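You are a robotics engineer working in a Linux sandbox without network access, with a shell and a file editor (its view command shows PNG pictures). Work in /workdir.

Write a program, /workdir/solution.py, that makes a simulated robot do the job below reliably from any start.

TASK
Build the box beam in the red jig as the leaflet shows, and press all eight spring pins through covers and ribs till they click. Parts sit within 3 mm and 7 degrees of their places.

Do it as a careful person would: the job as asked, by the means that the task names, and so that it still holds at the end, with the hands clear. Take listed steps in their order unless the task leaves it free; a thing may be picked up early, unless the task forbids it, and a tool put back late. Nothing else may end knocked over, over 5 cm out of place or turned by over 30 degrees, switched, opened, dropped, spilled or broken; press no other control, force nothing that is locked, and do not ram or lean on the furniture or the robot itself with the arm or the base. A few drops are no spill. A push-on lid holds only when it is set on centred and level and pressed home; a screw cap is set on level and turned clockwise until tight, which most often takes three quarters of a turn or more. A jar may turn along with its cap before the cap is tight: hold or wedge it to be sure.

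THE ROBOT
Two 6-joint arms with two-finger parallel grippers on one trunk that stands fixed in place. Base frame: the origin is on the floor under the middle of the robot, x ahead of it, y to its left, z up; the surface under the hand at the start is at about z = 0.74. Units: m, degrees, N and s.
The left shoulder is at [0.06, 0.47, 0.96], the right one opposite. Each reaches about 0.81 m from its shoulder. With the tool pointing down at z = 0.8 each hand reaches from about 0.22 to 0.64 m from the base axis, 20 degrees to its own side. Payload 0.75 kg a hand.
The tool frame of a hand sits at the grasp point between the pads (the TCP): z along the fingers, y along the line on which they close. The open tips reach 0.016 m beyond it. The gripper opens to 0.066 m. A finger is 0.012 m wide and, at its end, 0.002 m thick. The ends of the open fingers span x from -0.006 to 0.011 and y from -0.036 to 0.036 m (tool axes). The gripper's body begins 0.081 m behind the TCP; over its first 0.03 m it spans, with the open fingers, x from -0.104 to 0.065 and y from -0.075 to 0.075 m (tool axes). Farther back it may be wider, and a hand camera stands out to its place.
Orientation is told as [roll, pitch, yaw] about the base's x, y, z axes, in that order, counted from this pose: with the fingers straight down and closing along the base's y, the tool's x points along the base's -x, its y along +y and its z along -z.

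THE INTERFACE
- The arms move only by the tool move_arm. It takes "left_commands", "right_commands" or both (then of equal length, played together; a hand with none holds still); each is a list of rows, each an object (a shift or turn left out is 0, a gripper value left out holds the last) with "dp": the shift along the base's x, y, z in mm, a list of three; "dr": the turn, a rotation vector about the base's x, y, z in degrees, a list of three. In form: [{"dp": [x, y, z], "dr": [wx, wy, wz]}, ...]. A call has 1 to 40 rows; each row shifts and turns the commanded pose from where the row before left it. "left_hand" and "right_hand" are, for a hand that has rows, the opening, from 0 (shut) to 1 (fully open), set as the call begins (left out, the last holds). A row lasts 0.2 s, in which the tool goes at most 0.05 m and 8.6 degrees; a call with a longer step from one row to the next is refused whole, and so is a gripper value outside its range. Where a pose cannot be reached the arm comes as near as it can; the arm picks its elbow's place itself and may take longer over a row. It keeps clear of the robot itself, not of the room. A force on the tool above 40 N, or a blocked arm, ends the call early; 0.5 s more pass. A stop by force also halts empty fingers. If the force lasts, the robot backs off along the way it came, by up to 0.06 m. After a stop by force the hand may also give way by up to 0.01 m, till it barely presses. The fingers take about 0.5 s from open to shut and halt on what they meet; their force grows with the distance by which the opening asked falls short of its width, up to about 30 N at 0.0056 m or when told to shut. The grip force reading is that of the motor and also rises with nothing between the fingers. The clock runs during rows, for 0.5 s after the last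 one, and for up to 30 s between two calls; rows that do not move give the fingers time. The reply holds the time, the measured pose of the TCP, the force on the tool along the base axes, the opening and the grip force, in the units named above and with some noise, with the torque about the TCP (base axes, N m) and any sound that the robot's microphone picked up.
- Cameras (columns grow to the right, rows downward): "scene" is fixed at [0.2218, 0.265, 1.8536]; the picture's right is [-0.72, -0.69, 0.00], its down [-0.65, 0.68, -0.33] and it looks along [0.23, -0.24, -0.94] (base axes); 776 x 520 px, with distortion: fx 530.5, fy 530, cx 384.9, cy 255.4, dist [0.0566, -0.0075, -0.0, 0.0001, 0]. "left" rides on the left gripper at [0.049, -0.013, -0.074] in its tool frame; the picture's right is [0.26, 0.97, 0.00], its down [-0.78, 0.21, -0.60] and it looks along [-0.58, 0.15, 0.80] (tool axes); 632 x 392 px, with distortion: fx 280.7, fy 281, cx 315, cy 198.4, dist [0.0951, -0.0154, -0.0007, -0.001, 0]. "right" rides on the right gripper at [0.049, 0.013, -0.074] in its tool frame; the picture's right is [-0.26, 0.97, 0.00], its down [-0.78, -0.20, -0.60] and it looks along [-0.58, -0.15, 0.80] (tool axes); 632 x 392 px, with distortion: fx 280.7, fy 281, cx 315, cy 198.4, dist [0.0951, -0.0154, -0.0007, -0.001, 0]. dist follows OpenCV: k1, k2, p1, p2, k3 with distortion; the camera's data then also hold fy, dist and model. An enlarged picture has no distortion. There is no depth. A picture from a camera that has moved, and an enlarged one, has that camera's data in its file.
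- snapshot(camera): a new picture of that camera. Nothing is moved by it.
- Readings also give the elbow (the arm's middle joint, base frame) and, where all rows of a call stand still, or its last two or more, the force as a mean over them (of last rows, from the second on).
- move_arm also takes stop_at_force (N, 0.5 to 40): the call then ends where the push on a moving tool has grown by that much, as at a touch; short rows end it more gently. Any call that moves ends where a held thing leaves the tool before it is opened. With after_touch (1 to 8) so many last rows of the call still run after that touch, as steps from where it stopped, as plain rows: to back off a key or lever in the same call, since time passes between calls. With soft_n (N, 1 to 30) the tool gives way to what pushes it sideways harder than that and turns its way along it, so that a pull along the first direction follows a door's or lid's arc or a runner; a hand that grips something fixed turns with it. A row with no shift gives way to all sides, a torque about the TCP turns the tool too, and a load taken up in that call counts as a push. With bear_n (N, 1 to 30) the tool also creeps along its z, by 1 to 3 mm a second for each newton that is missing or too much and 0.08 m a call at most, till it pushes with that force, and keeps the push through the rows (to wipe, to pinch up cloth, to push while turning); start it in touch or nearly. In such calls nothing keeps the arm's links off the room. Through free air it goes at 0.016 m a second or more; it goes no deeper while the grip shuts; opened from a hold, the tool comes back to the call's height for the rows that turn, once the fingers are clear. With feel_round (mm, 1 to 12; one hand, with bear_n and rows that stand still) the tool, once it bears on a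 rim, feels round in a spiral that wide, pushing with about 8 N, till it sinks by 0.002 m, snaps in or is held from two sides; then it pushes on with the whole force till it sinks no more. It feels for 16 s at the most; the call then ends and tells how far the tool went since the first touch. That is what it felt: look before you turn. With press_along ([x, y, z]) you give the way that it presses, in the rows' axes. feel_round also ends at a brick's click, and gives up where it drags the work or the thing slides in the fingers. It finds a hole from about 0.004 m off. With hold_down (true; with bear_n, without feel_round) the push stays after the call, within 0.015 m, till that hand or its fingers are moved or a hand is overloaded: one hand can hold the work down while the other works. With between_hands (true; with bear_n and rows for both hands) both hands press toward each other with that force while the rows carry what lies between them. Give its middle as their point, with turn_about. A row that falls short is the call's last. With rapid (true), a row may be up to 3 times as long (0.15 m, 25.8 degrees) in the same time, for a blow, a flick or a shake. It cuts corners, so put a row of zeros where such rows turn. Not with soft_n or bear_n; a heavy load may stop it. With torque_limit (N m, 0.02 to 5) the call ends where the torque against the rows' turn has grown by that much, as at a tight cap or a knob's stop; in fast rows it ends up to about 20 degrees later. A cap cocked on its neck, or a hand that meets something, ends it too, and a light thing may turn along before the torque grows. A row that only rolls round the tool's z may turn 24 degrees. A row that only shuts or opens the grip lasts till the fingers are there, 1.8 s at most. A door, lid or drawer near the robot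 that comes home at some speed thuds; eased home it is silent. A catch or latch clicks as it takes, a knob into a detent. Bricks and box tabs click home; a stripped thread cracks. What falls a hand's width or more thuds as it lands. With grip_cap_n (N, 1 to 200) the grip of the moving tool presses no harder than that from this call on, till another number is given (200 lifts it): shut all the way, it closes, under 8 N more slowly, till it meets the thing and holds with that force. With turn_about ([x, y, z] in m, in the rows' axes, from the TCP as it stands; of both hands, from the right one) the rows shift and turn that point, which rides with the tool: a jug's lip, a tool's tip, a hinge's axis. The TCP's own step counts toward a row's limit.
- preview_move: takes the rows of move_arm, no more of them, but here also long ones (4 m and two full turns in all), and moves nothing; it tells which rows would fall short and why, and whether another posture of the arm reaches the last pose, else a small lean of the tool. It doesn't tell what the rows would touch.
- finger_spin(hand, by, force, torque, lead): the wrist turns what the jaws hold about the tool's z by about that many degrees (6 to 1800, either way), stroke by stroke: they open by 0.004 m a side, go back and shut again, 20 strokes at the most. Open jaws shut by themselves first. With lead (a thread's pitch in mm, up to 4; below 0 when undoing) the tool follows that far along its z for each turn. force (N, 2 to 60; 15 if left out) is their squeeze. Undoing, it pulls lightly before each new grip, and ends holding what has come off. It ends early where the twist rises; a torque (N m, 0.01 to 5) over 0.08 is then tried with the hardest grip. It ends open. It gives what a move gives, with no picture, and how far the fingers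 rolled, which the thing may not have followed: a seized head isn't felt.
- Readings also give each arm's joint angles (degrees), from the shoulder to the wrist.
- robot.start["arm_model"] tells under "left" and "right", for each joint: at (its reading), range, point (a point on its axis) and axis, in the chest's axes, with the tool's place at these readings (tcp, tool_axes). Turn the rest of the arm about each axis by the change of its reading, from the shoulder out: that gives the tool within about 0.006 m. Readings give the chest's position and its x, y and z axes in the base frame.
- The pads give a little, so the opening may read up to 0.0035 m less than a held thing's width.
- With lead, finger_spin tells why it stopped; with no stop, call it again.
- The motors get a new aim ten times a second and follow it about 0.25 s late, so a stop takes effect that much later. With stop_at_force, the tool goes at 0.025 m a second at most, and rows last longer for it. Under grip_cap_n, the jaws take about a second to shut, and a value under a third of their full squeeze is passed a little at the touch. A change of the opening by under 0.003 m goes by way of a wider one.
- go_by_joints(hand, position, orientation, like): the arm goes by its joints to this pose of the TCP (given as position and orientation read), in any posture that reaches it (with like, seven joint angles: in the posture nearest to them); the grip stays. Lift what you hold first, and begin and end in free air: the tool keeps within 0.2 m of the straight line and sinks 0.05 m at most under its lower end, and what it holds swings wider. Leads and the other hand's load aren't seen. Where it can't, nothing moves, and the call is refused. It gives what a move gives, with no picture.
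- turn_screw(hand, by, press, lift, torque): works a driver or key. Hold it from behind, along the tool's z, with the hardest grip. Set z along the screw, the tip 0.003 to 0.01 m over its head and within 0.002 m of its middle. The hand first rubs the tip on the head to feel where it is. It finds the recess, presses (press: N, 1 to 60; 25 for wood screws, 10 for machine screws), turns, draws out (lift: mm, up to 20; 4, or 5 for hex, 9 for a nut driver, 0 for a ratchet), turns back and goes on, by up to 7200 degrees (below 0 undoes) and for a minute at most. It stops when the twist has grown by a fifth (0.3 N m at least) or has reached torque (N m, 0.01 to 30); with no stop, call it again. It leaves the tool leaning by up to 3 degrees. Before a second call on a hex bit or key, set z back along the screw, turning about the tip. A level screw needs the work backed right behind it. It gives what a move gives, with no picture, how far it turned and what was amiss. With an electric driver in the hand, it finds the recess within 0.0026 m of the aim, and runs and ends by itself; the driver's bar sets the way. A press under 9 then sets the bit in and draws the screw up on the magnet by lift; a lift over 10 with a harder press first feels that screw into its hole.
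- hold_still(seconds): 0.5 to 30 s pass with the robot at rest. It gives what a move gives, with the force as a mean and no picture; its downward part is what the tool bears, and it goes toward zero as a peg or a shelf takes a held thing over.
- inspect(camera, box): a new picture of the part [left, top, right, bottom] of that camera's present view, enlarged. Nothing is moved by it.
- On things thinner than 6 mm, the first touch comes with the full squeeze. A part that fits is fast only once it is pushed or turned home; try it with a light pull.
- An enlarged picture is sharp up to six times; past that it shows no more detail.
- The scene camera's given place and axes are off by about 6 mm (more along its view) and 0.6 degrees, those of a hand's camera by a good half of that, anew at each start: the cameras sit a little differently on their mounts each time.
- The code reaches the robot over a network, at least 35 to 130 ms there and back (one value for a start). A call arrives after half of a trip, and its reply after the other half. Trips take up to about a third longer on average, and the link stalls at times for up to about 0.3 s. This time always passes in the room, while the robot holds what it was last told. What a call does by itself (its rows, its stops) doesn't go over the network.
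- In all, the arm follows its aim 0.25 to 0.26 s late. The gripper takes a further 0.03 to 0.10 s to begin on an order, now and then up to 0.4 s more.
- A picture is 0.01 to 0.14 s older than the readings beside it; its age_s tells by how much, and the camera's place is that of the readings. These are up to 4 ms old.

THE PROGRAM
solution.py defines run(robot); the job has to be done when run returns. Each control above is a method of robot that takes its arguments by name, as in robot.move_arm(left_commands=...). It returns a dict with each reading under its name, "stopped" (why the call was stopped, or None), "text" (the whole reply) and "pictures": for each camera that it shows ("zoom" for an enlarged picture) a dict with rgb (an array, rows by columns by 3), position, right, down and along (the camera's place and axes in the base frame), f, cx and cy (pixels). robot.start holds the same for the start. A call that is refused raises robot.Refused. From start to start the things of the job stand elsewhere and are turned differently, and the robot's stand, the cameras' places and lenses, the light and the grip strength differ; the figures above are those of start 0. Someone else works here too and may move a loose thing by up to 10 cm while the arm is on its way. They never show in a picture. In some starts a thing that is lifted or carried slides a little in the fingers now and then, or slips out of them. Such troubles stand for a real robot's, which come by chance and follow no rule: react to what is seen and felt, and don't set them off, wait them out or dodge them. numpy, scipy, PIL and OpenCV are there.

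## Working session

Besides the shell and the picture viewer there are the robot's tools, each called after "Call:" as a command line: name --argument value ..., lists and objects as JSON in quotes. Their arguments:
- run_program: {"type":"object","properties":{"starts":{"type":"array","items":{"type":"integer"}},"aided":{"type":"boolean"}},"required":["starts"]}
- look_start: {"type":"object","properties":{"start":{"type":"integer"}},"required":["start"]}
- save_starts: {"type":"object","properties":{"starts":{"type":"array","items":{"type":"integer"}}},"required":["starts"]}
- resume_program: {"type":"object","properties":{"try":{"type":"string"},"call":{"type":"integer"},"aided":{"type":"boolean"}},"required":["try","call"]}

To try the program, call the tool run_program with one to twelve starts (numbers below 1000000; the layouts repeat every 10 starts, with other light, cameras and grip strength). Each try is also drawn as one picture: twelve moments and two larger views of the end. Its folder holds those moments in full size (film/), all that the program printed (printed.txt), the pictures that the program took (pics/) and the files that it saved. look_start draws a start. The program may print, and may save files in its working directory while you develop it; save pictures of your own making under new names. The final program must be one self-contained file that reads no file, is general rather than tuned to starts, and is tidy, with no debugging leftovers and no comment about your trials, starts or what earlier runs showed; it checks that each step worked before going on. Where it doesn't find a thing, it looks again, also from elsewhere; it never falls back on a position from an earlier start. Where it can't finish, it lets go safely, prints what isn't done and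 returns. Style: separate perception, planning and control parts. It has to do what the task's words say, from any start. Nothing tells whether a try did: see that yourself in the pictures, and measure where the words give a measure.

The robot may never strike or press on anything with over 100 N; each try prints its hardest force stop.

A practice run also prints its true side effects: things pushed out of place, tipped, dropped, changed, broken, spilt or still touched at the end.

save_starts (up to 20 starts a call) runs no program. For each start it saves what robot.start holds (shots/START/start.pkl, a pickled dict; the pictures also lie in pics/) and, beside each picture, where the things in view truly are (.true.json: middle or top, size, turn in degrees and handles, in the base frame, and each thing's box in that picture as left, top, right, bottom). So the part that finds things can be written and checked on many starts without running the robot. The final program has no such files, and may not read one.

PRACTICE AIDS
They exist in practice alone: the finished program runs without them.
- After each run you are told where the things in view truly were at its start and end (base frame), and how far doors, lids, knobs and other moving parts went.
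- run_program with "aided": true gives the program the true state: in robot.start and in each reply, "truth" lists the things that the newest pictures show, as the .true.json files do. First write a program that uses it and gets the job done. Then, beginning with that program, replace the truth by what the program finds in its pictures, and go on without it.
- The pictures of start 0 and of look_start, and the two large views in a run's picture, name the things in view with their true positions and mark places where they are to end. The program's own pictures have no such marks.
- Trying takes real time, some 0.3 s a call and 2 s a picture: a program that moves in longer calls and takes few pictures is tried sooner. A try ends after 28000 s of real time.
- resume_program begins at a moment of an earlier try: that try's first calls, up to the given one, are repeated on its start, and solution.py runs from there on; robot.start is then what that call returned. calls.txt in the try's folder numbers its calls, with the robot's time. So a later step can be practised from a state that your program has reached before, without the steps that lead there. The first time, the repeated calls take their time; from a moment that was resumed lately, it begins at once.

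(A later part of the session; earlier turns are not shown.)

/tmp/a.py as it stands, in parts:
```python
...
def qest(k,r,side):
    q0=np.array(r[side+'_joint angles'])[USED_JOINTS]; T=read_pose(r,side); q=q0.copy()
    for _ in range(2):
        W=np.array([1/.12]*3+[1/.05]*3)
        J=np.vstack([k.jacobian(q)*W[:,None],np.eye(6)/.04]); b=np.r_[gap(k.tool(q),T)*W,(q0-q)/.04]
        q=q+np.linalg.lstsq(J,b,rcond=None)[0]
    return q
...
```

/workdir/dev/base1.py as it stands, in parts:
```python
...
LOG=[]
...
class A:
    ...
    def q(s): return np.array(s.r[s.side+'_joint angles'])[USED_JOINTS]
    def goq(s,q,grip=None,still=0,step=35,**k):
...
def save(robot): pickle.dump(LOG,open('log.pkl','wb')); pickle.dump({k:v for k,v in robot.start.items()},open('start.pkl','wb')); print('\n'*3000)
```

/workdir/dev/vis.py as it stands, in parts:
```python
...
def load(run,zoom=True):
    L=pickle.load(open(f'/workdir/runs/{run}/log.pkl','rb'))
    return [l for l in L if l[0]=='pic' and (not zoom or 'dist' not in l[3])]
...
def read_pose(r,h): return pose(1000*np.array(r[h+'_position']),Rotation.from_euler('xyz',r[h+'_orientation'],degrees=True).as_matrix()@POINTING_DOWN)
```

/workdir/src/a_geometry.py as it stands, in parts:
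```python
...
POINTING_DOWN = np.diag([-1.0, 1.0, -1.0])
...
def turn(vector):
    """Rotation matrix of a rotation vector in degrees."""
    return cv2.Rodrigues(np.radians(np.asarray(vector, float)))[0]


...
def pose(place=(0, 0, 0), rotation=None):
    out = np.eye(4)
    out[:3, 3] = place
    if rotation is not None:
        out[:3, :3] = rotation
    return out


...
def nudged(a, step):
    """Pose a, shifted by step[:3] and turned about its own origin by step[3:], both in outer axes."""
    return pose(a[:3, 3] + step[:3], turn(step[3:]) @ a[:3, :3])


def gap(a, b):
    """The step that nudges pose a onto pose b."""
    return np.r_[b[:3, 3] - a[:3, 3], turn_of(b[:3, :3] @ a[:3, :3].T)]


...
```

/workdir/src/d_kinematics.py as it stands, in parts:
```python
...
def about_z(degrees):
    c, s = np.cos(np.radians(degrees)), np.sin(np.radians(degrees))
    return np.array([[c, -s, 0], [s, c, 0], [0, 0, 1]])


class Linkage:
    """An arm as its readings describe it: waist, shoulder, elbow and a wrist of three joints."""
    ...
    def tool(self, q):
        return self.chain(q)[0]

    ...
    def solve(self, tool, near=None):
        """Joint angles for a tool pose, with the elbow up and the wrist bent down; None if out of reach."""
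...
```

View /tmp/m.png

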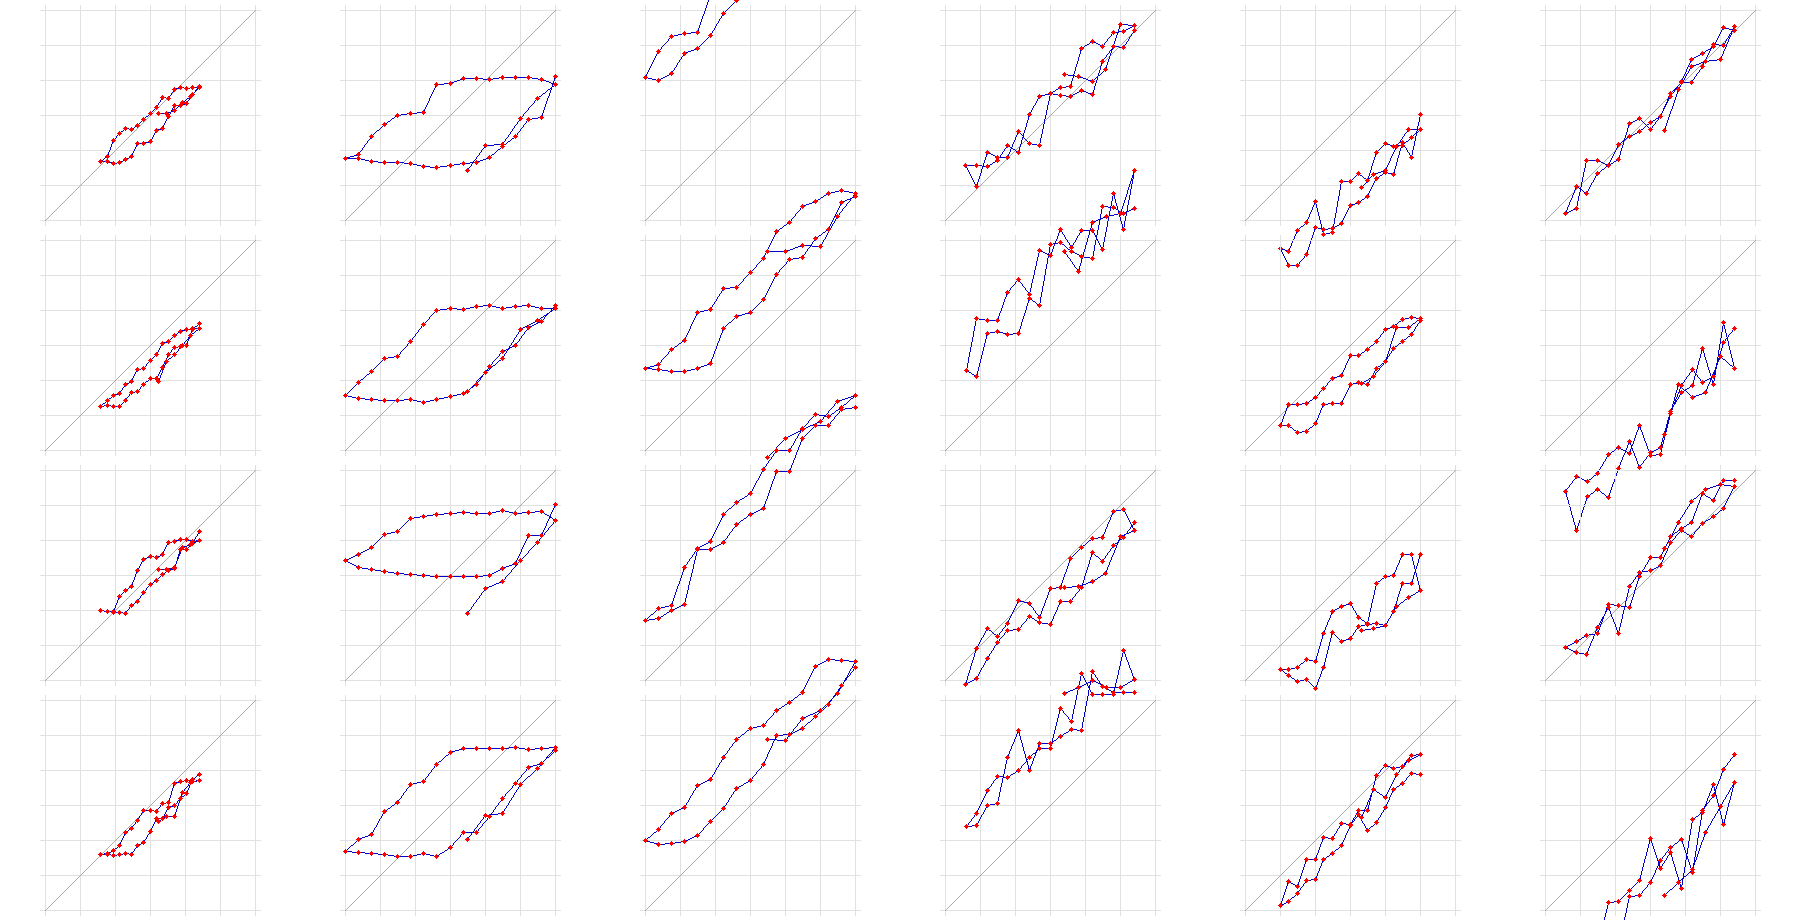

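```bash
cd /workdir && cat > /tmp/b.py <<'E'
exec(open('/tmp/a.py').read().split('img=')[0])
from scipy.optimize import least_squares
for run in ('009_start0','009_start1'):
  for side in('left','right'):
    S=pickle.load(open(f'runs/{run}/start.pkl','rb')); L=pickle.load(open(f'runs/{run}/log.pkl','rb'))
    k=Linkage(S['arm_model'][side],S['chest position']); tag=None; D={}
    for l in L:
        if l[0]=='mark' and l[1]==side: tag=l[2]
        if l[0]=='move' and l[1]==side and tag: D.setdefault(tag,[]).append((l[2],qest(k,l[3],side),read_pose(l[3],side)))
    a=np.array([d[0] for d in D['stairs']]); q=np.array([d[1] for d in D['stairs']]); T=[d[2] for d in D['stairs']]
    def pred(p):
        c,d=p[:6],p[6:]; out=[]
        for i in range(1,len(a)): out.append(np.clip(q[i-1],a[i]-c-abs(d),a[i]-c+abs(d)))
        return np.array(out)
    r=least_squares(lambda p:(pred(p)-q[1:]).ravel(),np.r_[(a-q).mean(0),.1,.8,.2,.1,.1,.1]); P=pred(r.x)
    E=np.array([gap(k.tool(p),t) for p,t in zip(P,T[1:])]); Rr=about_z(-q[0,0] if side=='left' else q[0,0])
    E[:,:3]=E[:,:3]@Rr; E[:,3:]=E[:,3:]@Rr
    print(run,side,'centre',r.x[:6],'play',r.x[6:],'\n   joint sd',(P-q[1:]).std(0),'cart sd (rad,tan,z)',E.std(0),'max',abs(E).max(0))
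    if run=='009_start0' and side=='right':
        for e,dq in zip(E[6:24],(q[1:]-P)[6:24]): print('     ',e,dq)
E
python3 /tmp/b.py
```

```text
009_start0 left centre [ 0.12  0.19 -1.93 -0.14  1.14  0.03] play [ 0.19  0.93  0.16  0.13  0.14 -0.01] 
   joint sd [ 0.05  0.09  0.14  0.17  0.17  0.13] cart sd (rad,tan,z) [ 0.68  0.40  1.07  0.13  0.20  0.12] max [ 2.03  0.86  3.14  0.36  0.65  0.29]
009_start0 right centre [ 0.34  0.11 -0.83 -1.05  0.44  1.23] play [ 0.12  0.80  0.28  0.11  0.22  0.00] 
   joint sd [ 0.04  0.05  0.09  0.25  0.09  0.26] cart sd (rad,tan,z) [ 0.42  0.45  0.53  0.13  0.11  0.11] max [ 1.00  1.22  1.30  0.27  0.29  0.25]
      [ 0.24  0.58 -0.35  0.18  0.00 -0.00] [-0.01  0.05 -0.05  0.33 -0.02 -0.23]
      [ 0.57 -1.22  0.43 -0.27 -0.24 -0.13] [-0.04 -0.01  0.00 -0.55 -0.10  0.43]
      [-0.42  0.24 -0.61  0.08  0.04 -0.11] [-0.00 -0.02  0.11  0.10 -0.03  0.05]
      [-0.10  0.08 -0.76  0.10 -0.03 -0.05] [ 0.00  0.04  0.07  0.03 -0.10  0.10]
      [-0.34  0.50 -0.68 -0.01  0.00  0.09] [ 0.06 -0.01  0.14 -0.07 -0.09 -0.01]
      [ 0.52  0.54  0.59  0.15 -0.15  0.12] [-0.01 -0.04 -0.07  0.35 -0.05 -0.38]
      [ 0.21  0.12  0.15 -0.04  0.00  0.12] [-0.00  0.01 -0.08  0.12  0.08 -0.31]
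      [ 0.72  0.36  0.58  0.13 -0.14  0.06] [-0.04 -0.01 -0.10  0.35 -0.08 -0.37]
      [-0.31  0.07 -0.22 -0.05 -0.07  0.00] [ 0.04 -0.03  0.08 -0.13  0.00  0.15]
      [ 0.31  0.04  0.85  0.09 -0.14 -0.16] [-0.05 -0.08 -0.04  0.23 -0.02 -0.08]
      [-0.47  0.40  0.01  0.03 -0.01  0.23] [-0.00 -0.10  0.11  0.20 -0.03 -0.35]
      [ 0.49 -0.47  0.15 -0.10 -0.07  0.03] [-0.04  0.06 -0.11 -0.05  0.02 -0.08]
      [-0.11  0.18 -0.43  0.05  0.08 -0.08] [ 0.02  0.05 -0.05  0.10  0.13 -0.03]
      [-0.34  0.49 -0.92  0.04  0.29  0.11] [ 0.03  0.09 -0.07  0.27  0.24 -0.37]
      [-0.51 -0.33 -1.13 -0.16  0.04 -0.09] [ 0.03  0.10  0.05 -0.33  0.07  0.34]
      [ 0.23 -0.50  0.60 -0.08 -0.17 -0.16] [ 0.01 -0.05 -0.01 -0.33  0.00  0.40]
      [ 0.52  0.25  0.31  0.23 -0.19 -0.25] [-0.01 -0.01 -0.03  0.13 -0.10  0.18]
      [ 0.03  0.08  0.05  0.08 -0.06 -0.21] [ 0.00 -0.02  0.00  0.00  0.01  0.15]
009_start1 left centre [-0.00 -0.41 -1.03  0.33  0.76 -0.10] play [ 0.17  1.12  0.15  0.21  0.23 -0.00] 
   joint sd [ 0.06  0.07  0.18  0.16  0.18  0.18] cart sd (rad,tan,z) [ 0.70  0.49  1.30  0.13  0.23  0.11] max [ 1.80  1.21  2.90  0.37  0.46  0.21]
009_start1 right centre [ 0.22 -0.05 -0.69 -0.93  0.31  1.04] play [ 0.13  0.74  0.30  0.11  0.12  0.10] 
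   joint sd [ 0.06  0.06  0.07  0.22  0.14  0.30] cart sd (rad,tan,z) [ 0.46  0.46  0.50  0.11  0.15  0.14] max [ 1.05  0.99  1.11  0.26  0.43  0.35]
```

```bash
cd /workdir && cat > /tmp/exp.py <<'E'
def run(robot):
    try: go(robot)
    finally: save(robot)
def go(robot):
    arms={h:A(robot,h) for h in('left','right')}
    for h,g in(('left',1),('right',-1)):
        a=arms[h]; a.go(pose((300,g*500,1000),POINTING_DOWN))
    h='right'; a=arms[h]
    T=pose((450,-150,900),turn(20*Z)@turn(-30*Y)@POINTING_DOWN); a.go(T,still=3)
    rpy=Rotation.from_matrix(T[:3,:3]@POINTING_DOWN).as_euler('xyz',degrees=True)
    r=robot.go_by_joints(hand=h,position=list(T[:3,3]/1000),orientation=list(rpy)); print(r['text'])
    print(robot.preview_move(right_commands=[{'dp':[0,0,-5]}])['text'])
    def raw(rows,**k):
        a.r=robot.move_arm(right_commands=rows,**k)
        for r in rows: a.aim=a.k.solve(nudged(a.k.tool(a.aim),np.r_[r.get('dp',[0,0,0]),r.get('dr',[0,0,0])]),a.aim)
        LOG.append(('move',h,a.aim.copy(),{x:y for x,y in a.r.items() if x not in('pictures','truth')}))
    def mark(t): LOG.append(('mark',h,t))
    mark('zero')
    for i in range(5): raw([{'dp':[0,0,0]}])
    mark('tiny')
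    for i in range(7): raw([{'dp':[0,0,.002]}])
    mark('z.3')
    for i in range(10): raw([{'dp':[0,0,-.3]}])
    mark('z3 slow')
    for i in range(6): raw([{'dp':[0,0,-.15]}]*20)
    mark('z3 fast')
    for i in range(6): raw([{'dp':[0,0,-3]}])
    mark('z3 stop')
    for i in range(6): raw([{'dp':[0,0,-3]}],stop_at_force=20)
    mark('z3 still')
    for i in range(6): raw([{'dp':[0,0,-3]}]+[{'dp':[0,0,0]}]*4)
    mark('q0')
    for i in range(10): a.goq(a.aim+[.05,0,0,0,0,0])
    mark('q4')
    for i in range(10): a.goq(a.aim+[0,0,0,0,.1,0])
    mark('q3')
    for i in range(10): a.goq(a.aim+[0,0,0,.15,0,0])
E
cat src/a_geometry.py src/c_fitting.py src/d_kinematics.py dev/base1.py /tmp/exp.py > solution.py
```

```text
(no output)
```

Call:
run_program --starts '[0]' --aided true

```text
start 0: the program ran to its end; ended at 96 s after 81 calls; force stops 0; side effects: none; picture: runs/010_start0/film.png
truly, at the start (base frame, m): notched channel middle [0.418, 0.064, 0.763], turned -90.0 degrees; flanged rib middle [0.489, 0.151, 0.759], turned -4.0 degrees; flanged rib middle [0.442, 0.263, 0.759], turned -121.0 degrees; flanged rib middle [0.501, 0.557, 0.759], turned -164.0 degrees; flanged rib middle [0.336, 0.299, 0.759], turned 74.0 degrees; baffle plate middle [0.595, 0.43, 0.779], turned -90.0 degrees; baffle plate middle [0.595, 0.39, 0.779], turned -90.0 degrees; baffle plate middle [0.595, 0.35, 0.779], turned -90.0 degrees; hat cover middle [0.352, -0.183, 0.748], turned -13.0 degrees; hat cover middle [0.468, -0.162, 0.748], turned -97.0 degrees; spring pin middle [0.413, -0.269, 0.746], turned -16.0 degrees; spring pin middle [0.327, 0.208, 0.746], turned 57.0 degrees; spring pin middle [0.601, -0.31, 0.746], turned 121.0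 degrees; spring pin middle [0.369, -0.1, 0.746], turned -81.0 degrees; spring pin middle [0.478, -0.28, 0.746], turned -67.0 degrees; spring pin middle [0.474, 0.043, 0.746], turned 170.0 degrees
truly, at the end (base frame, m): notched channel middle [0.418, 0.064, 0.763], turned -90.0 degrees; flanged rib middle [0.489, 0.151, 0.759], turned -4.0 degrees; flanged rib middle [0.442, 0.263, 0.759], turned -121.0 degrees; flanged rib middle [0.501, 0.557, 0.759], turned -164.0 degrees; flanged rib middle [0.336, 0.299, 0.759], turned 74.0 degrees; baffle plate middle [0.595, 0.43, 0.779], turned -90.0 degrees; baffle plate middle [0.595, 0.39, 0.779], turned -90.0 degrees; baffle plate middle [0.595, 0.35, 0.779], turned -90.0 degrees; hat cover middle [0.352, -0.183, 0.748], turned -13.0 degrees; hat cover middle [0.468, -0.162, 0.748], turned -97.0 degrees; spring pin middle [0.413, -0.269, 0.746], turned -16.0 degrees; spring pin middle [0.327, 0.208, 0.746], turned 57.0 degrees; spring pin middle [0.601, -0.31, 0.746], turned 121.0 degrees; spring pin middle [0.369, -0.1, 0.746], turned -81.0 degrees; spring pin middle [0.478, -0.28, 0.746], turned -67.0 degrees; spring pin middle [0.474, 0.043, 0.746], turned 170.0 degrees
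```

```bash
cd /workdir && cat > /tmp/b.py <<'E'
exec(open('/tmp/a.py').read().split('img=')[0])
run='010_start0'; side='right'
S=pickle.load(open(f'runs/{run}/start.pkl','rb')); L=pickle.load(open(f'runs/{run}/log.pkl','rb'))
k=Linkage(S['arm_model'][side],S['chest position']); tag=None
for l in L:
    if l[0]=='mark': tag=l[2]; print(tag)
    if l[0]=='move' and tag:
        q=qest(k,l[3],side); print('  lag',l[2]-q,'cart',gap(read_pose(l[3],side),k.tool(l[2])),l[3]['time'])
E
python3 /tmp/b.py; grep -v '^$' runs/010_start0/printed.txt | grep -v "^left" | head -40
```

```text
zero
  lag [ 0.13 -0.14 -1.04 -0.16  0.25 -0.04] cart [ 3.50  4.20  7.40  0.47 -0.79  0.20] 12.8
  lag [ 0.13 -0.14 -1.02 -0.16  0.25 -0.04] cart [ 3.40  4.10  7.30  0.47 -0.79  0.20] 13.6
  lag [ 0.13 -0.16 -0.97 -0.16  0.23 -0.04] cart [ 3.30  4.00  7.20  0.47 -0.79  0.20] 14.3
  lag [ 0.12 -0.19 -0.94 -0.16  0.22 -0.04] cart [ 3.30  3.90  7.20  0.47 -0.79  0.20] 15.1
  lag [ 0.12 -0.19 -0.93 -0.15  0.25 -0.04] cart [ 3.20  3.80  7.10  0.44 -0.69  0.20] 15.8
tiny
  lag [ 0.12 -0.20 -0.92 -0.15  0.25 -0.04] cart [ 3.10  3.70  7.10  0.44 -0.69  0.20] 16.5
  lag [ 0.10 -0.21 -0.88 -0.16  0.22 -0.04] cart [ 3.20  3.60  7.00  0.44 -0.69  0.20] 17.3
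  lag [ 0.10 -0.22 -0.87 -0.15  0.23 -0.04] cart [ 3.10  3.50  7.01  0.44 -0.69  0.20] 18.0
  lag [ 0.10 -0.22 -0.87 -0.15  0.23 -0.04] cart [ 3.10  3.50  7.01  0.44 -0.69  0.20] 18.8
  lag [ 0.10 -0.22 -0.85 -0.15  0.23 -0.04] cart [ 3.00  3.40  6.91  0.44 -0.69  0.20] 19.5
  lag [ 0.10 -0.22 -0.82 -0.15  0.17 -0.05] cart [ 3.00  3.40  6.91  0.44 -0.69  0.20] 20.2
  lag [ 0.10 -0.23 -0.81 -0.15  0.17 -0.05] cart [ 2.90  3.30  6.91  0.44 -0.69  0.20] 21.0
z.3
  lag [ 0.09 -0.23 -0.75 -0.19  0.10 -0.01] cart [ 2.90  3.20  6.61  0.44 -0.69  0.20] 21.7
  lag [ 0.09 -0.20 -0.72 -0.21  0.06  0.02] cart [ 2.90  3.20  6.31  0.44 -0.69  0.20] 22.5
  lag [ 0.08 -0.20 -0.68 -0.24  0.01  0.05] cart [ 2.90  3.10  6.01  0.44 -0.69  0.20] 23.2
  lag [ 0.08 -0.17 -0.65 -0.16 -0.04 -0.10] cart [ 2.70  3.20  5.61  0.44 -0.69  0.30] 24.0
  lag [ 0.08 -0.15 -0.63 -0.19 -0.09 -0.07] cart [ 2.70  3.20  5.41  0.44 -0.69  0.30] 24.7
  lag [ 0.07 -0.21 -0.60 -0.11 -0.11 -0.14] cart [ 2.50  3.10  5.81  0.52 -0.66  0.35] 25.4
  lag [ 0.07 -0.20 -0.56 -0.14 -0.16 -0.11] cart [ 2.50  3.10  5.51  0.52 -0.66  0.35] 26.2
  lag [ 0.06 -0.22 -0.56 -0.09 -0.10 -0.17] cart [ 2.40  2.90  5.61  0.44 -0.69  0.30] 26.9
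  lag [ 0.06 -0.20 -0.53 -0.11 -0.16 -0.14] cart [ 2.40  2.90  5.31  0.52 -0.66  0.35] 27.7
  lag [ 0.06 -0.18 -0.51 -0.14 -0.21 -0.11] cart [ 2.40  2.90  5.11  0.52 -0.66  0.35] 28.4
z3 slow
  lag [ 0.07 -0.17 -0.29 -0.33 -0.37  0.22] cart [ 1.90  2.40  4.01  0.52 -0.66  0.25] 33.0
  lag [ 0.07 -0.07 -0.18 -0.40 -0.43  0.29] cart [ 1.70  2.10  2.61  0.37 -0.50  0.20] 37.5
  lag [ 0.06  0.05 -0.06 -0.52 -0.67  0.43] cart [ 1.60  2.00  1.21  0.37 -0.50  0.20] 42.1
  lag [ 0.05  0.13  0.09 -0.53 -0.70  0.40] cart [ 0.90  1.30 -0.29  0.25 -0.44  0.25] 46.6
  lag [ 0.06  0.32  0.10 -0.73 -0.89  0.68] cart [ 1.10  1.70 -1.69  0.25 -0.44  0.15] 51.1
  lag [ 0.05  0.42  0.14 -0.84 -1.02  0.78] cart [ 1.20  1.60 -2.69  0.25 -0.44  0.15] 55.7
z3 fast
  lag [ 0.04  0.41  0.31 -0.89 -1.07  0.83] cart [ 0.60  0.90 -3.49  0.22 -0.35  0.25] 56.4
  lag [ 0.04  0.48  0.16 -0.83 -1.01  0.74] cart [ 1.00  1.30 -3.29  0.22 -0.35  0.25] 57.2
  lag [ 0.04  0.44  0.20 -0.90 -1.05  0.83] cart [ 1.00  1.30 -3.09  0.22 -0.35  0.25] 57.9
  lag [ 0.01  0.37  0.27 -0.87 -1.05  0.86] cart [ 0.80  0.90 -2.89  0.22 -0.35  0.15] 58.7
  lag [ 0.02  0.35  0.21 -0.93 -0.98  0.89] cart [ 0.90  1.00 -2.39  0.22 -0.35  0.15] 59.4
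  lag [ 0.03  0.42  0.31 -1.02 -1.07  0.93] cart [ 0.60  0.80 -3.49  0.22 -0.35  0.25] 60.1
z3 stop
  lag [ 0.04  0.41  0.27 -1.00 -1.06  0.89] cart [ 0.60  1.00 -3.09  0.22 -0.35  0.25] 60.9
  lag [ 0.01  0.37  0.28 -0.95 -1.01  0.93] cart [ 0.70  0.80 -3.09  0.22 -0.35  0.15] 61.6
  lag [ 0.02  0.53  0.16 -1.05 -1.00  1.02] cart [ 0.90  1.00 -3.59  0.22 -0.35  0.15] 62.4
  lag [ 0.03  0.45  0.26 -1.08 -1.05  0.99] cart [ 0.60  0.90 -3.59  0.22 -0.35  0.25] 63.1
  lag [ 0.02  0.51  0.15 -1.02 -0.97  0.90] cart [ 0.80  1.00 -3.49  0.22 -0.35  0.25] 63.9
  lag [ 0.02  0.46  0.24 -1.11 -1.05  1.10] cart [ 0.60  0.90 -3.39  0.22 -0.35  0.15] 64.6
z3 still
  lag [ 0.02  0.55  0.02 -1.07 -0.89  1.03] cart [ 1.20  1.40 -3.29  0.22 -0.35  0.15] 66.2
  lag [ 0.01  0.45  0.09 -1.16 -0.94  1.04] cart [ 1.20  1.20 -2.59  0.22 -0.35  0.25] 67.7
  lag [ 0.01  0.46  0.13 -1.15 -0.97  1.01] cart [ 1.00  1.10 -2.89  0.22 -0.35  0.25] 69.2
  lag [ 0.01  0.48 -0.06 -0.98 -0.85  0.95] cart [ 1.50  1.70 -2.29  0.30 -0.32  0.20] 70.8
  lag [ 0.02  0.60 -0.06 -1.12 -0.85  1.03] cart [ 1.20  1.40 -3.29  0.22 -0.35  0.25] 72.3
  lag [ 0.01  0.53 -0.04 -1.16 -0.85  1.04] cart [ 1.40  1.50 -2.79  0.22 -0.35  0.25] 73.9
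q0
  lag [ 0.06  0.49 -0.09 -0.95 -0.82  0.74] cart [ 1.02  2.04 -2.29  0.22 -0.35  0.40] 74.6
  lag [ 0.10  0.48 -0.10 -1.25 -0.83  1.34] cart [ 1.34  2.38 -2.09  0.33 -0.41  0.10] 75.4
  lag [ 0.15  0.47 -0.12 -1.26 -0.84  1.34] cart [ 1.16  2.82 -1.89  0.37 -0.50  0.15] 76.1
  lag [ 0.15  0.47 -0.12 -1.27 -0.86  1.33] cart [ 1.28  2.86 -1.79  0.45 -0.47  0.25] 76.8
  lag [ 0.18  0.43 -0.12 -1.26 -0.86  1.32] cart [ 1.10  3.10 -1.49  0.45 -0.47  0.30] 77.6
  lag [ 0.17  0.42 -0.14 -1.24 -0.82  1.26] cart [ 1.22  3.04 -1.29  0.37 -0.50  0.20] 78.3
  lag [ 0.21  0.41 -0.14 -1.25 -0.82  1.26] cart [ 1.04  3.38 -1.19  0.37 -0.50  0.25] 79.1
  lag [ 0.17  0.42 -0.15 -1.27 -0.82  1.14] cart [ 1.36  3.11 -1.19  0.29 -0.53  0.35] 79.8
  lag [ 0.21  0.41 -0.15 -1.26 -0.85  1.13] cart [ 1.17  3.45 -1.09  0.37 -0.50  0.45] 80.6
  lag [ 0.30  0.42 -0.19 -1.72 -0.83  1.78] cart [ 1.19  3.89 -0.79  0.44 -0.69  0.20] 81.3
q4
  lag [ 0.30  0.42 -0.20 -1.75 -0.72  1.85] cart [ 1.21  3.57 -0.80  0.36 -0.65  0.16] 82.1
  lag [ 0.30  0.41 -0.21 -1.75 -0.62  1.84] cart [ 1.22  3.35 -0.71  0.27 -0.62  0.12] 82.8
  lag [ 0.30  0.40 -0.21 -1.75 -0.52  1.84] cart [ 1.13  3.03 -0.72  0.19 -0.58  0.08] 83.5
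  lag [ 0.29  0.38 -0.22 -1.76 -0.44  1.84] cart [ 1.25  2.81 -0.73  0.14 -0.64  0.05] 84.3
  lag [ 0.05  0.35 -0.20 -0.78 -0.62  0.83] cart [ 1.56  2.19 -0.83  0.34 -0.39  0.10] 85.0
  lag [ 0.05  0.34 -0.22 -0.78 -0.52  0.83] cart [ 1.57  1.97 -0.74  0.26 -0.35  0.07] 85.8
  lag [ 0.05  0.33 -0.22 -0.78 -0.41  0.83] cart [ 1.58  1.65 -0.75  0.17 -0.31  0.03] 86.5
  lag [ 0.04  0.32 -0.23 -0.88 -0.34  0.92] cart [ 1.70  1.43 -0.66  0.12 -0.37 -0.01] 87.3
  lag [ 0.03  0.34 -0.29 -0.95 -0.22  0.94] cart [ 1.91  1.11 -0.56  0.04 -0.33 -0.05] 88.0
  lag [ 0.05  0.31 -0.30 -1.76 -0.64  2.01] cart [ 3.32  2.19  0.63  0.49 -0.74 -0.19] 88.8
q3
  lag [ 0.06  0.32 -0.33 -1.88 -0.83  2.17] cart [ 3.74  2.97  0.95  0.68 -0.94 -0.30] 89.5
  lag [ 0.06  0.31 -0.31 -1.43 -0.91  1.27] cart [ 3.16  3.35  0.77  0.55 -0.83  0.21] 90.2
  lag [ 0.04  0.31 -0.31 -1.21 -0.92  1.24] cart [ 2.98  3.43  0.69  0.63 -0.76  0.10] 91.0
  lag [ 0.04  0.31 -0.31 -1.04 -0.94  1.05] cart [ 2.80  3.61  0.61  0.71 -0.68  0.20] 91.7
  lag [ 0.04  0.30 -0.31 -0.89 -0.94  1.04] cart [ 2.62  3.68  0.63  0.79 -0.60  0.10] 92.5
  lag [ 0.05  0.29 -0.32 -1.45 -0.84  1.44] cart [ 3.24  3.16  0.95  0.60 -0.84  0.11] 93.3
  lag [ 0.04  0.30 -0.33 -1.10 -0.84  1.34] cart [ 2.96  3.34  0.77  0.73 -0.63 -0.05] 94.1
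  lag [ 0.04  0.29 -0.33 -0.84 -0.84  1.05] cart [ 2.58  3.52  0.69  0.72 -0.59  0.00] 94.8
  lag [ 0.03  0.29 -0.32 -1.67 -0.86  1.65] cart [ 3.70  2.90  1.11  0.65 -0.88  0.06] 95.5
  lag [ 0.02  0.28 -0.31 -1.53 -0.83  1.65] cart [ 3.52  2.79  1.03  0.65 -0.83 -0.09] 96.3
time: 12.0
right_position: [0.4464, -0.1542, 0.8927]
right_orientation: [-0.2, -29.1, 19.9]
right_ft_force: [-6.4, -7.7, 0.5]
right_moment: [0.26, -0.09, 0.05]
right_grip_width: 0.0659
right_grasp_force: 0.1
right_joint angles: [43.9, 18.9, 0.0, 102.7, -21.4, 33.4, 39.3]
right_elbow: [0.1722, -0.3649, 1.2252]
chest position: [-0.0, -0.0001, 0.9602]
chest axes: [[1.0, 0.0, 0.0], [0.0, 1.0, 0.0], [0.0, 0.0, 1.0]]
every row is in reach
```

```bash
cd /workdir && python3 - <<'E'
s=open('/tmp/exp.py').read()
s=s[:s.index("    mark('zero')")]+'''
    mark('dr tiny')
    for i in range(6): raw([{'dr':[0,0,.001]}])
    mark('rz .15')
    for i in range(14): raw([{'dr':[0,0,.15]}])
    mark('rz -.15')
    for i in range(14): raw([{'dr':[0,0,-.15]}])
    mark('tan +.5')
    for i in range(14): raw([{'dp':[-.35,.35,0]}])
    mark('tan -.5')
    for i in range(14): raw([{'dp':[.35,-.35,0]}])
    mark('z -1')
    for i in range(22): raw([{'dp':[0,0,-1]}])
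    mark('z +1')
    for i in range(22): raw([{'dp':[0,0,1]}])
'''
open('/tmp/exp.py','w').write(s)
E
cat src/a_geometry.py src/c_fitting.py src/d_kinematics.py dev/base1.py /tmp/exp.py > solution.py
```

```text
(no output)
```

Call:
run_program --starts '[0]' --aided true

```text
start 0: the program ran to its end; ended at 91 s after 111 calls; force stops 0; side effects: none; picture: runs/011_start0/film.png
truly, at the start (base frame, m): notched channel middle [0.418, 0.064, 0.763], turned -90.0 degrees; flanged rib middle [0.489, 0.151, 0.759], turned -4.0 degrees; flanged rib middle [0.442, 0.263, 0.759], turned -121.0 degrees; flanged rib middle [0.501, 0.557, 0.759], turned -164.0 degrees; flanged rib middle [0.336, 0.299, 0.759], turned 74.0 degrees; baffle plate middle [0.595, 0.43, 0.779], turned -90.0 degrees; baffle plate middle [0.595, 0.39, 0.779], turned -90.0 degrees; baffle plate middle [0.595, 0.35, 0.779], turned -90.0 degrees; hat cover middle [0.352, -0.183, 0.748], turned -13.0 degrees; hat cover middle [0.468, -0.162, 0.748], turned -97.0 degrees; spring pin middle [0.413, -0.269, 0.746], turned -16.0 degrees; spring pin middle [0.327, 0.208, 0.746], turned 57.0 degrees; spring pin middle [0.601, -0.31, 0.746], turned 121.0 degrees; spring pin middle [0.369, -0.1, 0.746], turned -81.0 degrees; spring pin middle [0.478, -0.28, 0.746], turned -67.0 degrees; spring pin middle [0.474, 0.043, 0.746], turned 170.0 degrees
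truly, at the end (base frame, m): notched channel middle [0.418, 0.064, 0.763], turned -90.0 degrees; flanged rib middle [0.489, 0.151, 0.759], turned -4.0 degrees; flanged rib middle [0.442, 0.263, 0.759], turned -121.0 degrees; flanged rib middle [0.501, 0.557, 0.759], turned -164.0 degrees; flanged rib middle [0.336, 0.299, 0.759], turned 74.0 degrees; baffle plate middle [0.595, 0.43, 0.779], turned -90.0 degrees; baffle plate middle [0.595, 0.39, 0.779], turned -90.0 degrees; baffle plate middle [0.595, 0.35, 0.779], turned -90.0 degrees; hat cover middle [0.352, -0.183, 0.748], turned -13.0 degrees; hat cover middle [0.468, -0.162, 0.748], turned -97.0 degrees; spring pin middle [0.413, -0.269, 0.746], turned -16.0 degrees; spring pin middle [0.327, 0.208, 0.746], turned 57.0 degrees; spring pin middle [0.601, -0.31, 0.746], turned 121.0 degrees; spring pin middle [0.369, -0.1, 0.746], turned -81.0 degrees; spring pin middle [0.478, -0.28, 0.746], turned -67.0 degrees; spring pin middle [0.474, 0.043, 0.746], turned 170.0 degrees
```

```bash
cd /workdir && cat > /tmp/b.py <<'E'
exec(open('/tmp/a.py').read().split('img=')[0])
run='011_start0'; side='right'
S=pickle.load(open(f'runs/{run}/start.pkl','rb')); L=pickle.load(open(f'runs/{run}/log.pkl','rb'))
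k=Linkage(S['arm_model'][side],S['chest position']); tag=None; p=None
for l in L:
    if l[0]=='mark': tag=l[2]; print(tag); first=1
    if l[0]=='move' and tag:
        q=qest(k,l[3],side)
        if p is not None:
            if first: print('  da',l[2]-p[0]); first=0
            print(' dq',' '.join('%3d'%round(100*x) for x in q-p[1]),'| lag',' '.join('%4d'%round(100*x) for x in l[2]-q),'|',' '.join('%4.1f'%x for x in gap(read_pose(l[3],side),k.tool(l[2]))[:3]))
        p=(l[2],q)
E
python3 /tmp/b.py
```

```text
dr tiny
  da [-0.00 -0.00  0.00  0.00 -0.00 -0.00]
 dq   0   0  -2   0   0   0 | lag   21  -22  -84  -47    2   24 |  3.1  4.3  7.3
 dq   0   0  -1  -1  -2   0 | lag   21  -22  -82  -45    5   24 |  3.0  4.2  7.2
 dq   0   3  -5   0   2   0 | lag   21  -25  -77  -46    3   24 |  2.9  4.1  7.2
 dq   0   0  -2   0   0   0 | lag   21  -25  -76  -46    3   24 |  2.8  4.0  7.1
 dq   1   2  -3   0  -1   0 | lag   19  -27  -73  -46    4   23 |  2.7  3.7  7.1
rz .15
  da [-0.03 -0.02  0.03  0.12 -0.07 -0.26]
 dq   1   4  -2 -11  -2   7 | lag   15  -33  -68  -22   -1   -9 |  2.5  3.7  7.2
 dq   8   0  -1 -31   0  -1 | lag    4  -35  -64   21   -8  -35 |  2.4  3.5  7.0
 dq  -1  -1  -2  31   6 -58 | lag    2  -36  -59    3  -20   -3 |  2.9  3.4  7.0
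 dq   0   1  -1   1  -2  -1 | lag   -1  -38  -56   14  -25  -29 |  2.8  3.3  7.0
 dq   0  -1  -2  37   0 -72 | lag   -5  -39  -51  -11  -31   17 |  3.3  2.8  7.0
 dq   0   0   0   0   0   0 | lag   -8  -40  -49    2  -38   -9 |  3.3  2.8  7.0
 dq   0   0  -2   0   0   0 | lag  -12  -42  -45   15  -44  -36 |  3.2  2.7  6.9
 dq   0   3  -3  41   1 -89 | lag  -15  -47  -39  -13  -52   27 |  3.8  2.3  7.3
 dq  -1   0  -2   1   1   3 | lag  -17  -49  -34   -2  -59   -2 |  3.7  2.2  7.2
 dq  -1   1  -1   0   0   0 | lag  -20  -51  -31   11  -65  -29 |  3.6  2.2  7.2
 dq  -5   4  -1  10 -61 -52 | lag  -19  -57  -27   14  -10   -3 |  2.6  0.7  6.7
 dq   0   1  -1  -1  -3   0 | lag  -22  -59  -24   28  -14  -30 |  2.5  0.6  6.7
 dq   0   1   2   0   0   0 | lag  -25  -61  -23   41  -20  -57 |  2.6  0.7  6.9
 dq   0   0   3   1  -1   0 | lag  -28  -62  -24   54  -25  -84 |  2.6  0.7  7.0
rz -.15
  da [ 0.03  0.02 -0.02 -0.13  0.06  0.27]
 dq   0   0   2   0   0   0 | lag  -25  -61  -28   41  -19  -57 |  2.7  0.8  7.1
 dq  -1   0   3   0  -7   0 | lag  -21  -60  -33   28   -6  -31 |  2.7  0.8  7.2
 dq  -1   0   1   0   0   0 | lag  -17  -58  -36   15    0   -4 |  2.7  0.9  7.2
 dq   0   1   0 -20  -2  60 | lag  -13  -57  -39   21    9  -37 |  2.4  1.1  7.2
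 dq  -1   0   0  -2   2   0 | lag   -9  -55  -42   10   13  -11 |  2.4  1.2  7.2
 dq   1   0  -2   0   0   0 | lag   -7  -54  -43   -3   19   16 |  2.4  1.0  7.1
 dq   0   0   0   0   0   0 | lag   -4  -52  -46  -16   26   42 |  2.4  1.0  7.1
 dq   0   0   0 -19   1  60 | lag   -1  -51  -48  -11   32    9 |  2.1  1.2  7.0
 dq  -1   0   1   0   0   0 | lag    3  -49  -52  -23   39   35 |  2.1  1.3  7.1
 dq   1   1  -3   0   6   0 | lag    6  -49  -52  -36   39   61 |  2.1  1.3  7.2
 dq  -1   2   1  -9  62  22 | lag   11  -49  -56  -39  -17   66 |  2.9  3.3  8.2
 dq   1   0  -3   0   6   0 | lag   13  -48  -55  -52  -17   92 |  2.9  3.3  8.2
 dq   1  -3  -1 -42   0 108 | lag   15  -43  -57  -22  -10    9 |  2.3  3.6  7.6
 dq   0   0   2   0  -7   0 | lag   18  -42  -62  -34    3   35 |  2.3  3.5  7.6
tan +.5
  da [ 0.07 -0.00  0.00 -0.05  0.02  0.10]
 dq  10   4  -2 -20  -1  28 | lag   15  -46  -60  -19    7   17 |  2.0  3.3  7.7
 dq   1   0   0   0   0   0 | lag   21  -46  -60  -24    9   26 |  1.8  3.5  7.7
 dq   0   1   0   0   0   0 | lag   28  -47  -60  -29   11   36 |  1.4  3.9  7.8
 dq   9  -1   2  -2   0  10 | lag   25  -45  -61  -31   14   36 |  1.7  3.7  7.8
 dq   1   0   0  -6   0   2 | lag   31  -46  -62  -30   16   44 |  1.3  4.1  7.8
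 dq  14  -2   2  -2   1  18 | lag   24  -43  -64  -32   17   36 |  1.8  3.7  7.7
 dq   1   0  -1   0   0   0 | lag   31  -44  -63  -37   19   46 |  1.4  4.0  7.7
 dq  10   3  -2  -8  -1  12 | lag   28  -47  -61  -34   22   44 |  1.4  3.6  7.8
 dq   0   2  -2   0   0   0 | lag   35  -49  -59  -39   24   54 |  1.0  4.0  7.8
 dq  11   0  -1 -10   1  19 | lag   30  -50  -57  -33   25   44 |  1.1  3.6  7.7
 dq   1   0  -1   0   0   0 | lag   37  -50  -57  -38   28   54 |  0.7  3.9  7.7
 dq  12   1   3 -14  -1  27 | lag   32  -51  -60  -29   31   37 |  1.0  3.7  7.9
 dq   1   0   1   0   0   0 | lag   38  -52  -61  -34   34   47 |  0.7  4.1  8.0
 dq  10   0   0 -11   1  19 | lag   35  -52  -61  -28   35   37 |  0.8  3.9  8.0
tan -.5
  da [-0.07  0.00 -0.00  0.05 -0.02 -0.10]
 dq   1  -3   1   0   2   0 | lag   27  -49  -62  -24   31   27 |  1.3  3.6  7.8
 dq  -1   1   0   2   0  -7 | lag   21  -50  -62  -22   30   25 |  1.7  3.2  7.9
 dq   0   0   0   0   0   0 | lag   14  -50  -62  -17   27   15 |  2.0  2.9  7.9
 dq   1   0   0  -2   0 -12 | lag    7  -50  -62  -11   25   17 |  2.4  2.5  7.9
 dq   0   0   0   0   0   0 | lag    0  -50  -63   -6   23    7 |  2.7  2.2  7.9
 dq  -6   0   0  11   3 -27 | lag   -1  -50  -62  -12   18   25 |  2.9  2.2  8.0
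 dq  -7   0  -2  -1  -1  -2 | lag   -1  -50  -61   -6   17   17 |  2.7  2.2  7.9
 dq  -9   1  -1   4  -2 -17 | lag    1  -52  -60   -6   16   23 |  2.6  2.3  8.0
 dq  -1   0   0   6   0  -2 | lag   -4  -51  -60   -7   14   16 |  2.9  2.0  8.0
 dq   0   3  -3   0   2   0 | lag  -11  -54  -57   -3   10    6 |  3.3  1.6  8.1
 dq  -7  -1   4   2   0  -9 | lag  -12  -52  -60    0    7    5 |  3.5  1.9  8.2
 dq  -1   1  -1   0   0   0 | lag  -18  -53  -60    5    6   -5 |  3.8  1.5  8.2
 dq -11   0  -2   1  -1 -10 | lag  -14  -53  -58    9    5   -5 |  3.4  1.8  8.1
 dq -12   4  -5  16  -3 -22 | lag  -10  -57  -54   -3    6    7 |  3.1  1.7  8.3
z -1
  da [ 0.00  0.10  0.07 -0.09 -0.15  0.11]
 dq   0   0   0   0   0   0 | lag  -10  -47  -47  -12  -10   18 |  3.1  1.7  7.3
 dq  -1   0   2   1 -16  -1 | lag   -8  -38  -42  -22   -9   29 |  2.9  1.4  6.2
 dq   2  -4   8 -11 -25  20 | lag  -10  -25  -43  -21    1   21 |  2.8  1.0  5.0
 dq  -2   1   0  -8 -18  12 | lag   -8  -16  -36  -22    3   20 |  2.3  0.7  3.8
 dq   3  12  -1 -12 -10   9 | lag  -11  -19  -29  -20   -2   23 |  2.2  0.3  3.6
 dq  -2  14   1 -10 -17  10 | lag   -9  -23  -23  -20   -1   25 |  1.9  0.3  3.5
 dq   2  11   3  -9 -10  11 | lag  -11  -24  -19  -21   -6   25 |  2.0  0.2  3.5
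 dq  -2  10   2 -10 -14  10 | lag   -9  -25  -15  -20   -7   27 |  1.6  0.1  3.3
 dq  -1   5  13  -9 -18  14 | lag   -8  -20  -21  -21   -4   25 |  1.9  0.4  3.2
 dq   2  10   7  -8 -11  11 | lag  -10  -20  -22  -23   -9   26 |  2.1  0.3  3.3
 dq   0  12   0 -10 -11  10 | lag  -10  -22  -16  -23  -13   28 |  1.9  0.2  3.2
 dq  -2  10   4  -3 -16   8 | lag   -8  -22  -13  -30  -12   32 |  1.8  0.2  3.1
 dq   1   3  19 -21 -32  27 | lag   -9  -15  -26  -19    5   17 |  1.9  0.2  3.0
 dq  -1  16   7 -10 -10  11 | lag   -8  -21  -27  -19    0   18 |  2.0  0.5  3.6
 dq   0   5   2  -6 -13   3 | lag   -8  -16  -23  -23   -2   27 |  1.9  0.3  3.1
 dq   0  18   2 -12 -18  18 | lag   -8  -24  -20  -22    2   22 |  1.8  0.2  3.5
 dq   0   1   2   0   0   0 | lag   -8  -15  -15  -32  -13   34 |  1.9  0.3  2.7
 dq   1  17   1  -9 -18  11 | lag   -9  -22  -10  -34  -10   36 |  1.8  0.0  2.9
 dq   0   2  26 -22 -31  28 | lag   -9  -14  -30  -23    6   20 |  2.1  0.3  3.1
 dq  -1  11  -3  -7   1   3 | lag   -8  -15  -21  -26   -9   30 |  1.9  0.4  2.9
 dq  -1  21   5 -19 -31  20 | lag   -8  -26  -21  -18    7   22 |  1.7  0.2  3.6
 dq   0   2   1  -1   1   1 | lag   -8  -17  -16  -28  -10   35 |  1.8  0.3  2.9
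z +1
  da [ 0.00 -0.10 -0.06  0.11  0.15 -0.13]
 dq   0  -1   5   1  -1   0 | lag   -8  -27  -27  -18    6   22 |  1.9  0.4  4.1
 dq  -1   2   0   0   1   0 | lag   -6  -40  -32   -6   21    9 |  1.9  0.6  5.2
 dq   1   0   2  -1  -1  -3 | lag   -7  -50  -40    6   36   -1 |  2.0  0.7  6.3
 dq   0   1   1  11   2 -10 | lag   -6  -62  -47    6   49   -4 |  2.2  0.7  7.5
 dq  -1   2  -2  12  17 -16 | lag   -5  -73  -51    5   47    0 |  2.5  1.1  8.9
 dq  -1  -1  -1  16  19 -16 | lag   -4  -83  -56    0   43    3 |  2.9  1.5 10.1
 dq   2  -3   5   2   4   0 | lag   -7  -90  -68    8   54   -9 |  3.4  1.7 11.1
 dq  -2   0  -1  19  21 -19 | lag   -5 -100  -73   -1   48   -2 |  3.8  2.2 12.4
 dq   0   0  -2  11  26 -20 | lag   -5 -110  -77   -2   37    5 |  4.2  2.8 13.7
 dq  -1  -3  -1   9   7 -10 | lag   -3 -117  -82   -1   45    3 |  4.2  2.9 14.6
 dq   1   1  -1   9  22  -9 | lag   -4 -128  -88    0   38    0 |  4.7  3.3 16.0
 dq  -1   1  -7  10  12 -10 | lag   -3 -139  -88    0   41   -1 |  4.7  3.4 16.9
 dq   0  -2   1   7  11 -12 | lag   -3 -147  -95    2   45   -1 |  5.0  3.7 17.9
 dq   0  -2  -3   1   6  -1 | lag   -4 -154  -98   11   55  -12 |  4.9  3.7 18.6
 dq   0   0  -1  12  11 -16 | lag   -4 -164 -103    9   59   -7 |  5.2  3.8 19.7
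 dq   0  -1  -5  12  23 -20 | lag   -4 -173 -105    7   51    2 |  5.6  4.2 20.7
 dq   0 -14  -2   5   7  -3 | lag   -4 -169 -110   11   59   -7 |  5.4  4.1 20.6
 dq  -1 -12  -2  13  20 -18 | lag   -3 -167 -115    7   54    0 |  5.6  4.4 20.7
 dq  -1 -21  -3  18  20 -21 | lag   -2 -155 -118   -2   50    9 |  5.7  4.5 20.0
 dq   0  -1 -22  10  19 -11 | lag   -1 -164 -103   -3   46    9 |  5.3  4.2 20.0
 dq   0  -8  -1   9  13 -10 | lag   -2 -166 -110   -2   48    8 |  5.5  4.3 20.5
 dq   0 -10  -5   6   8  -6 | lag   -1 -166 -111    1   56    3 |  5.3  4.1 20.5
```

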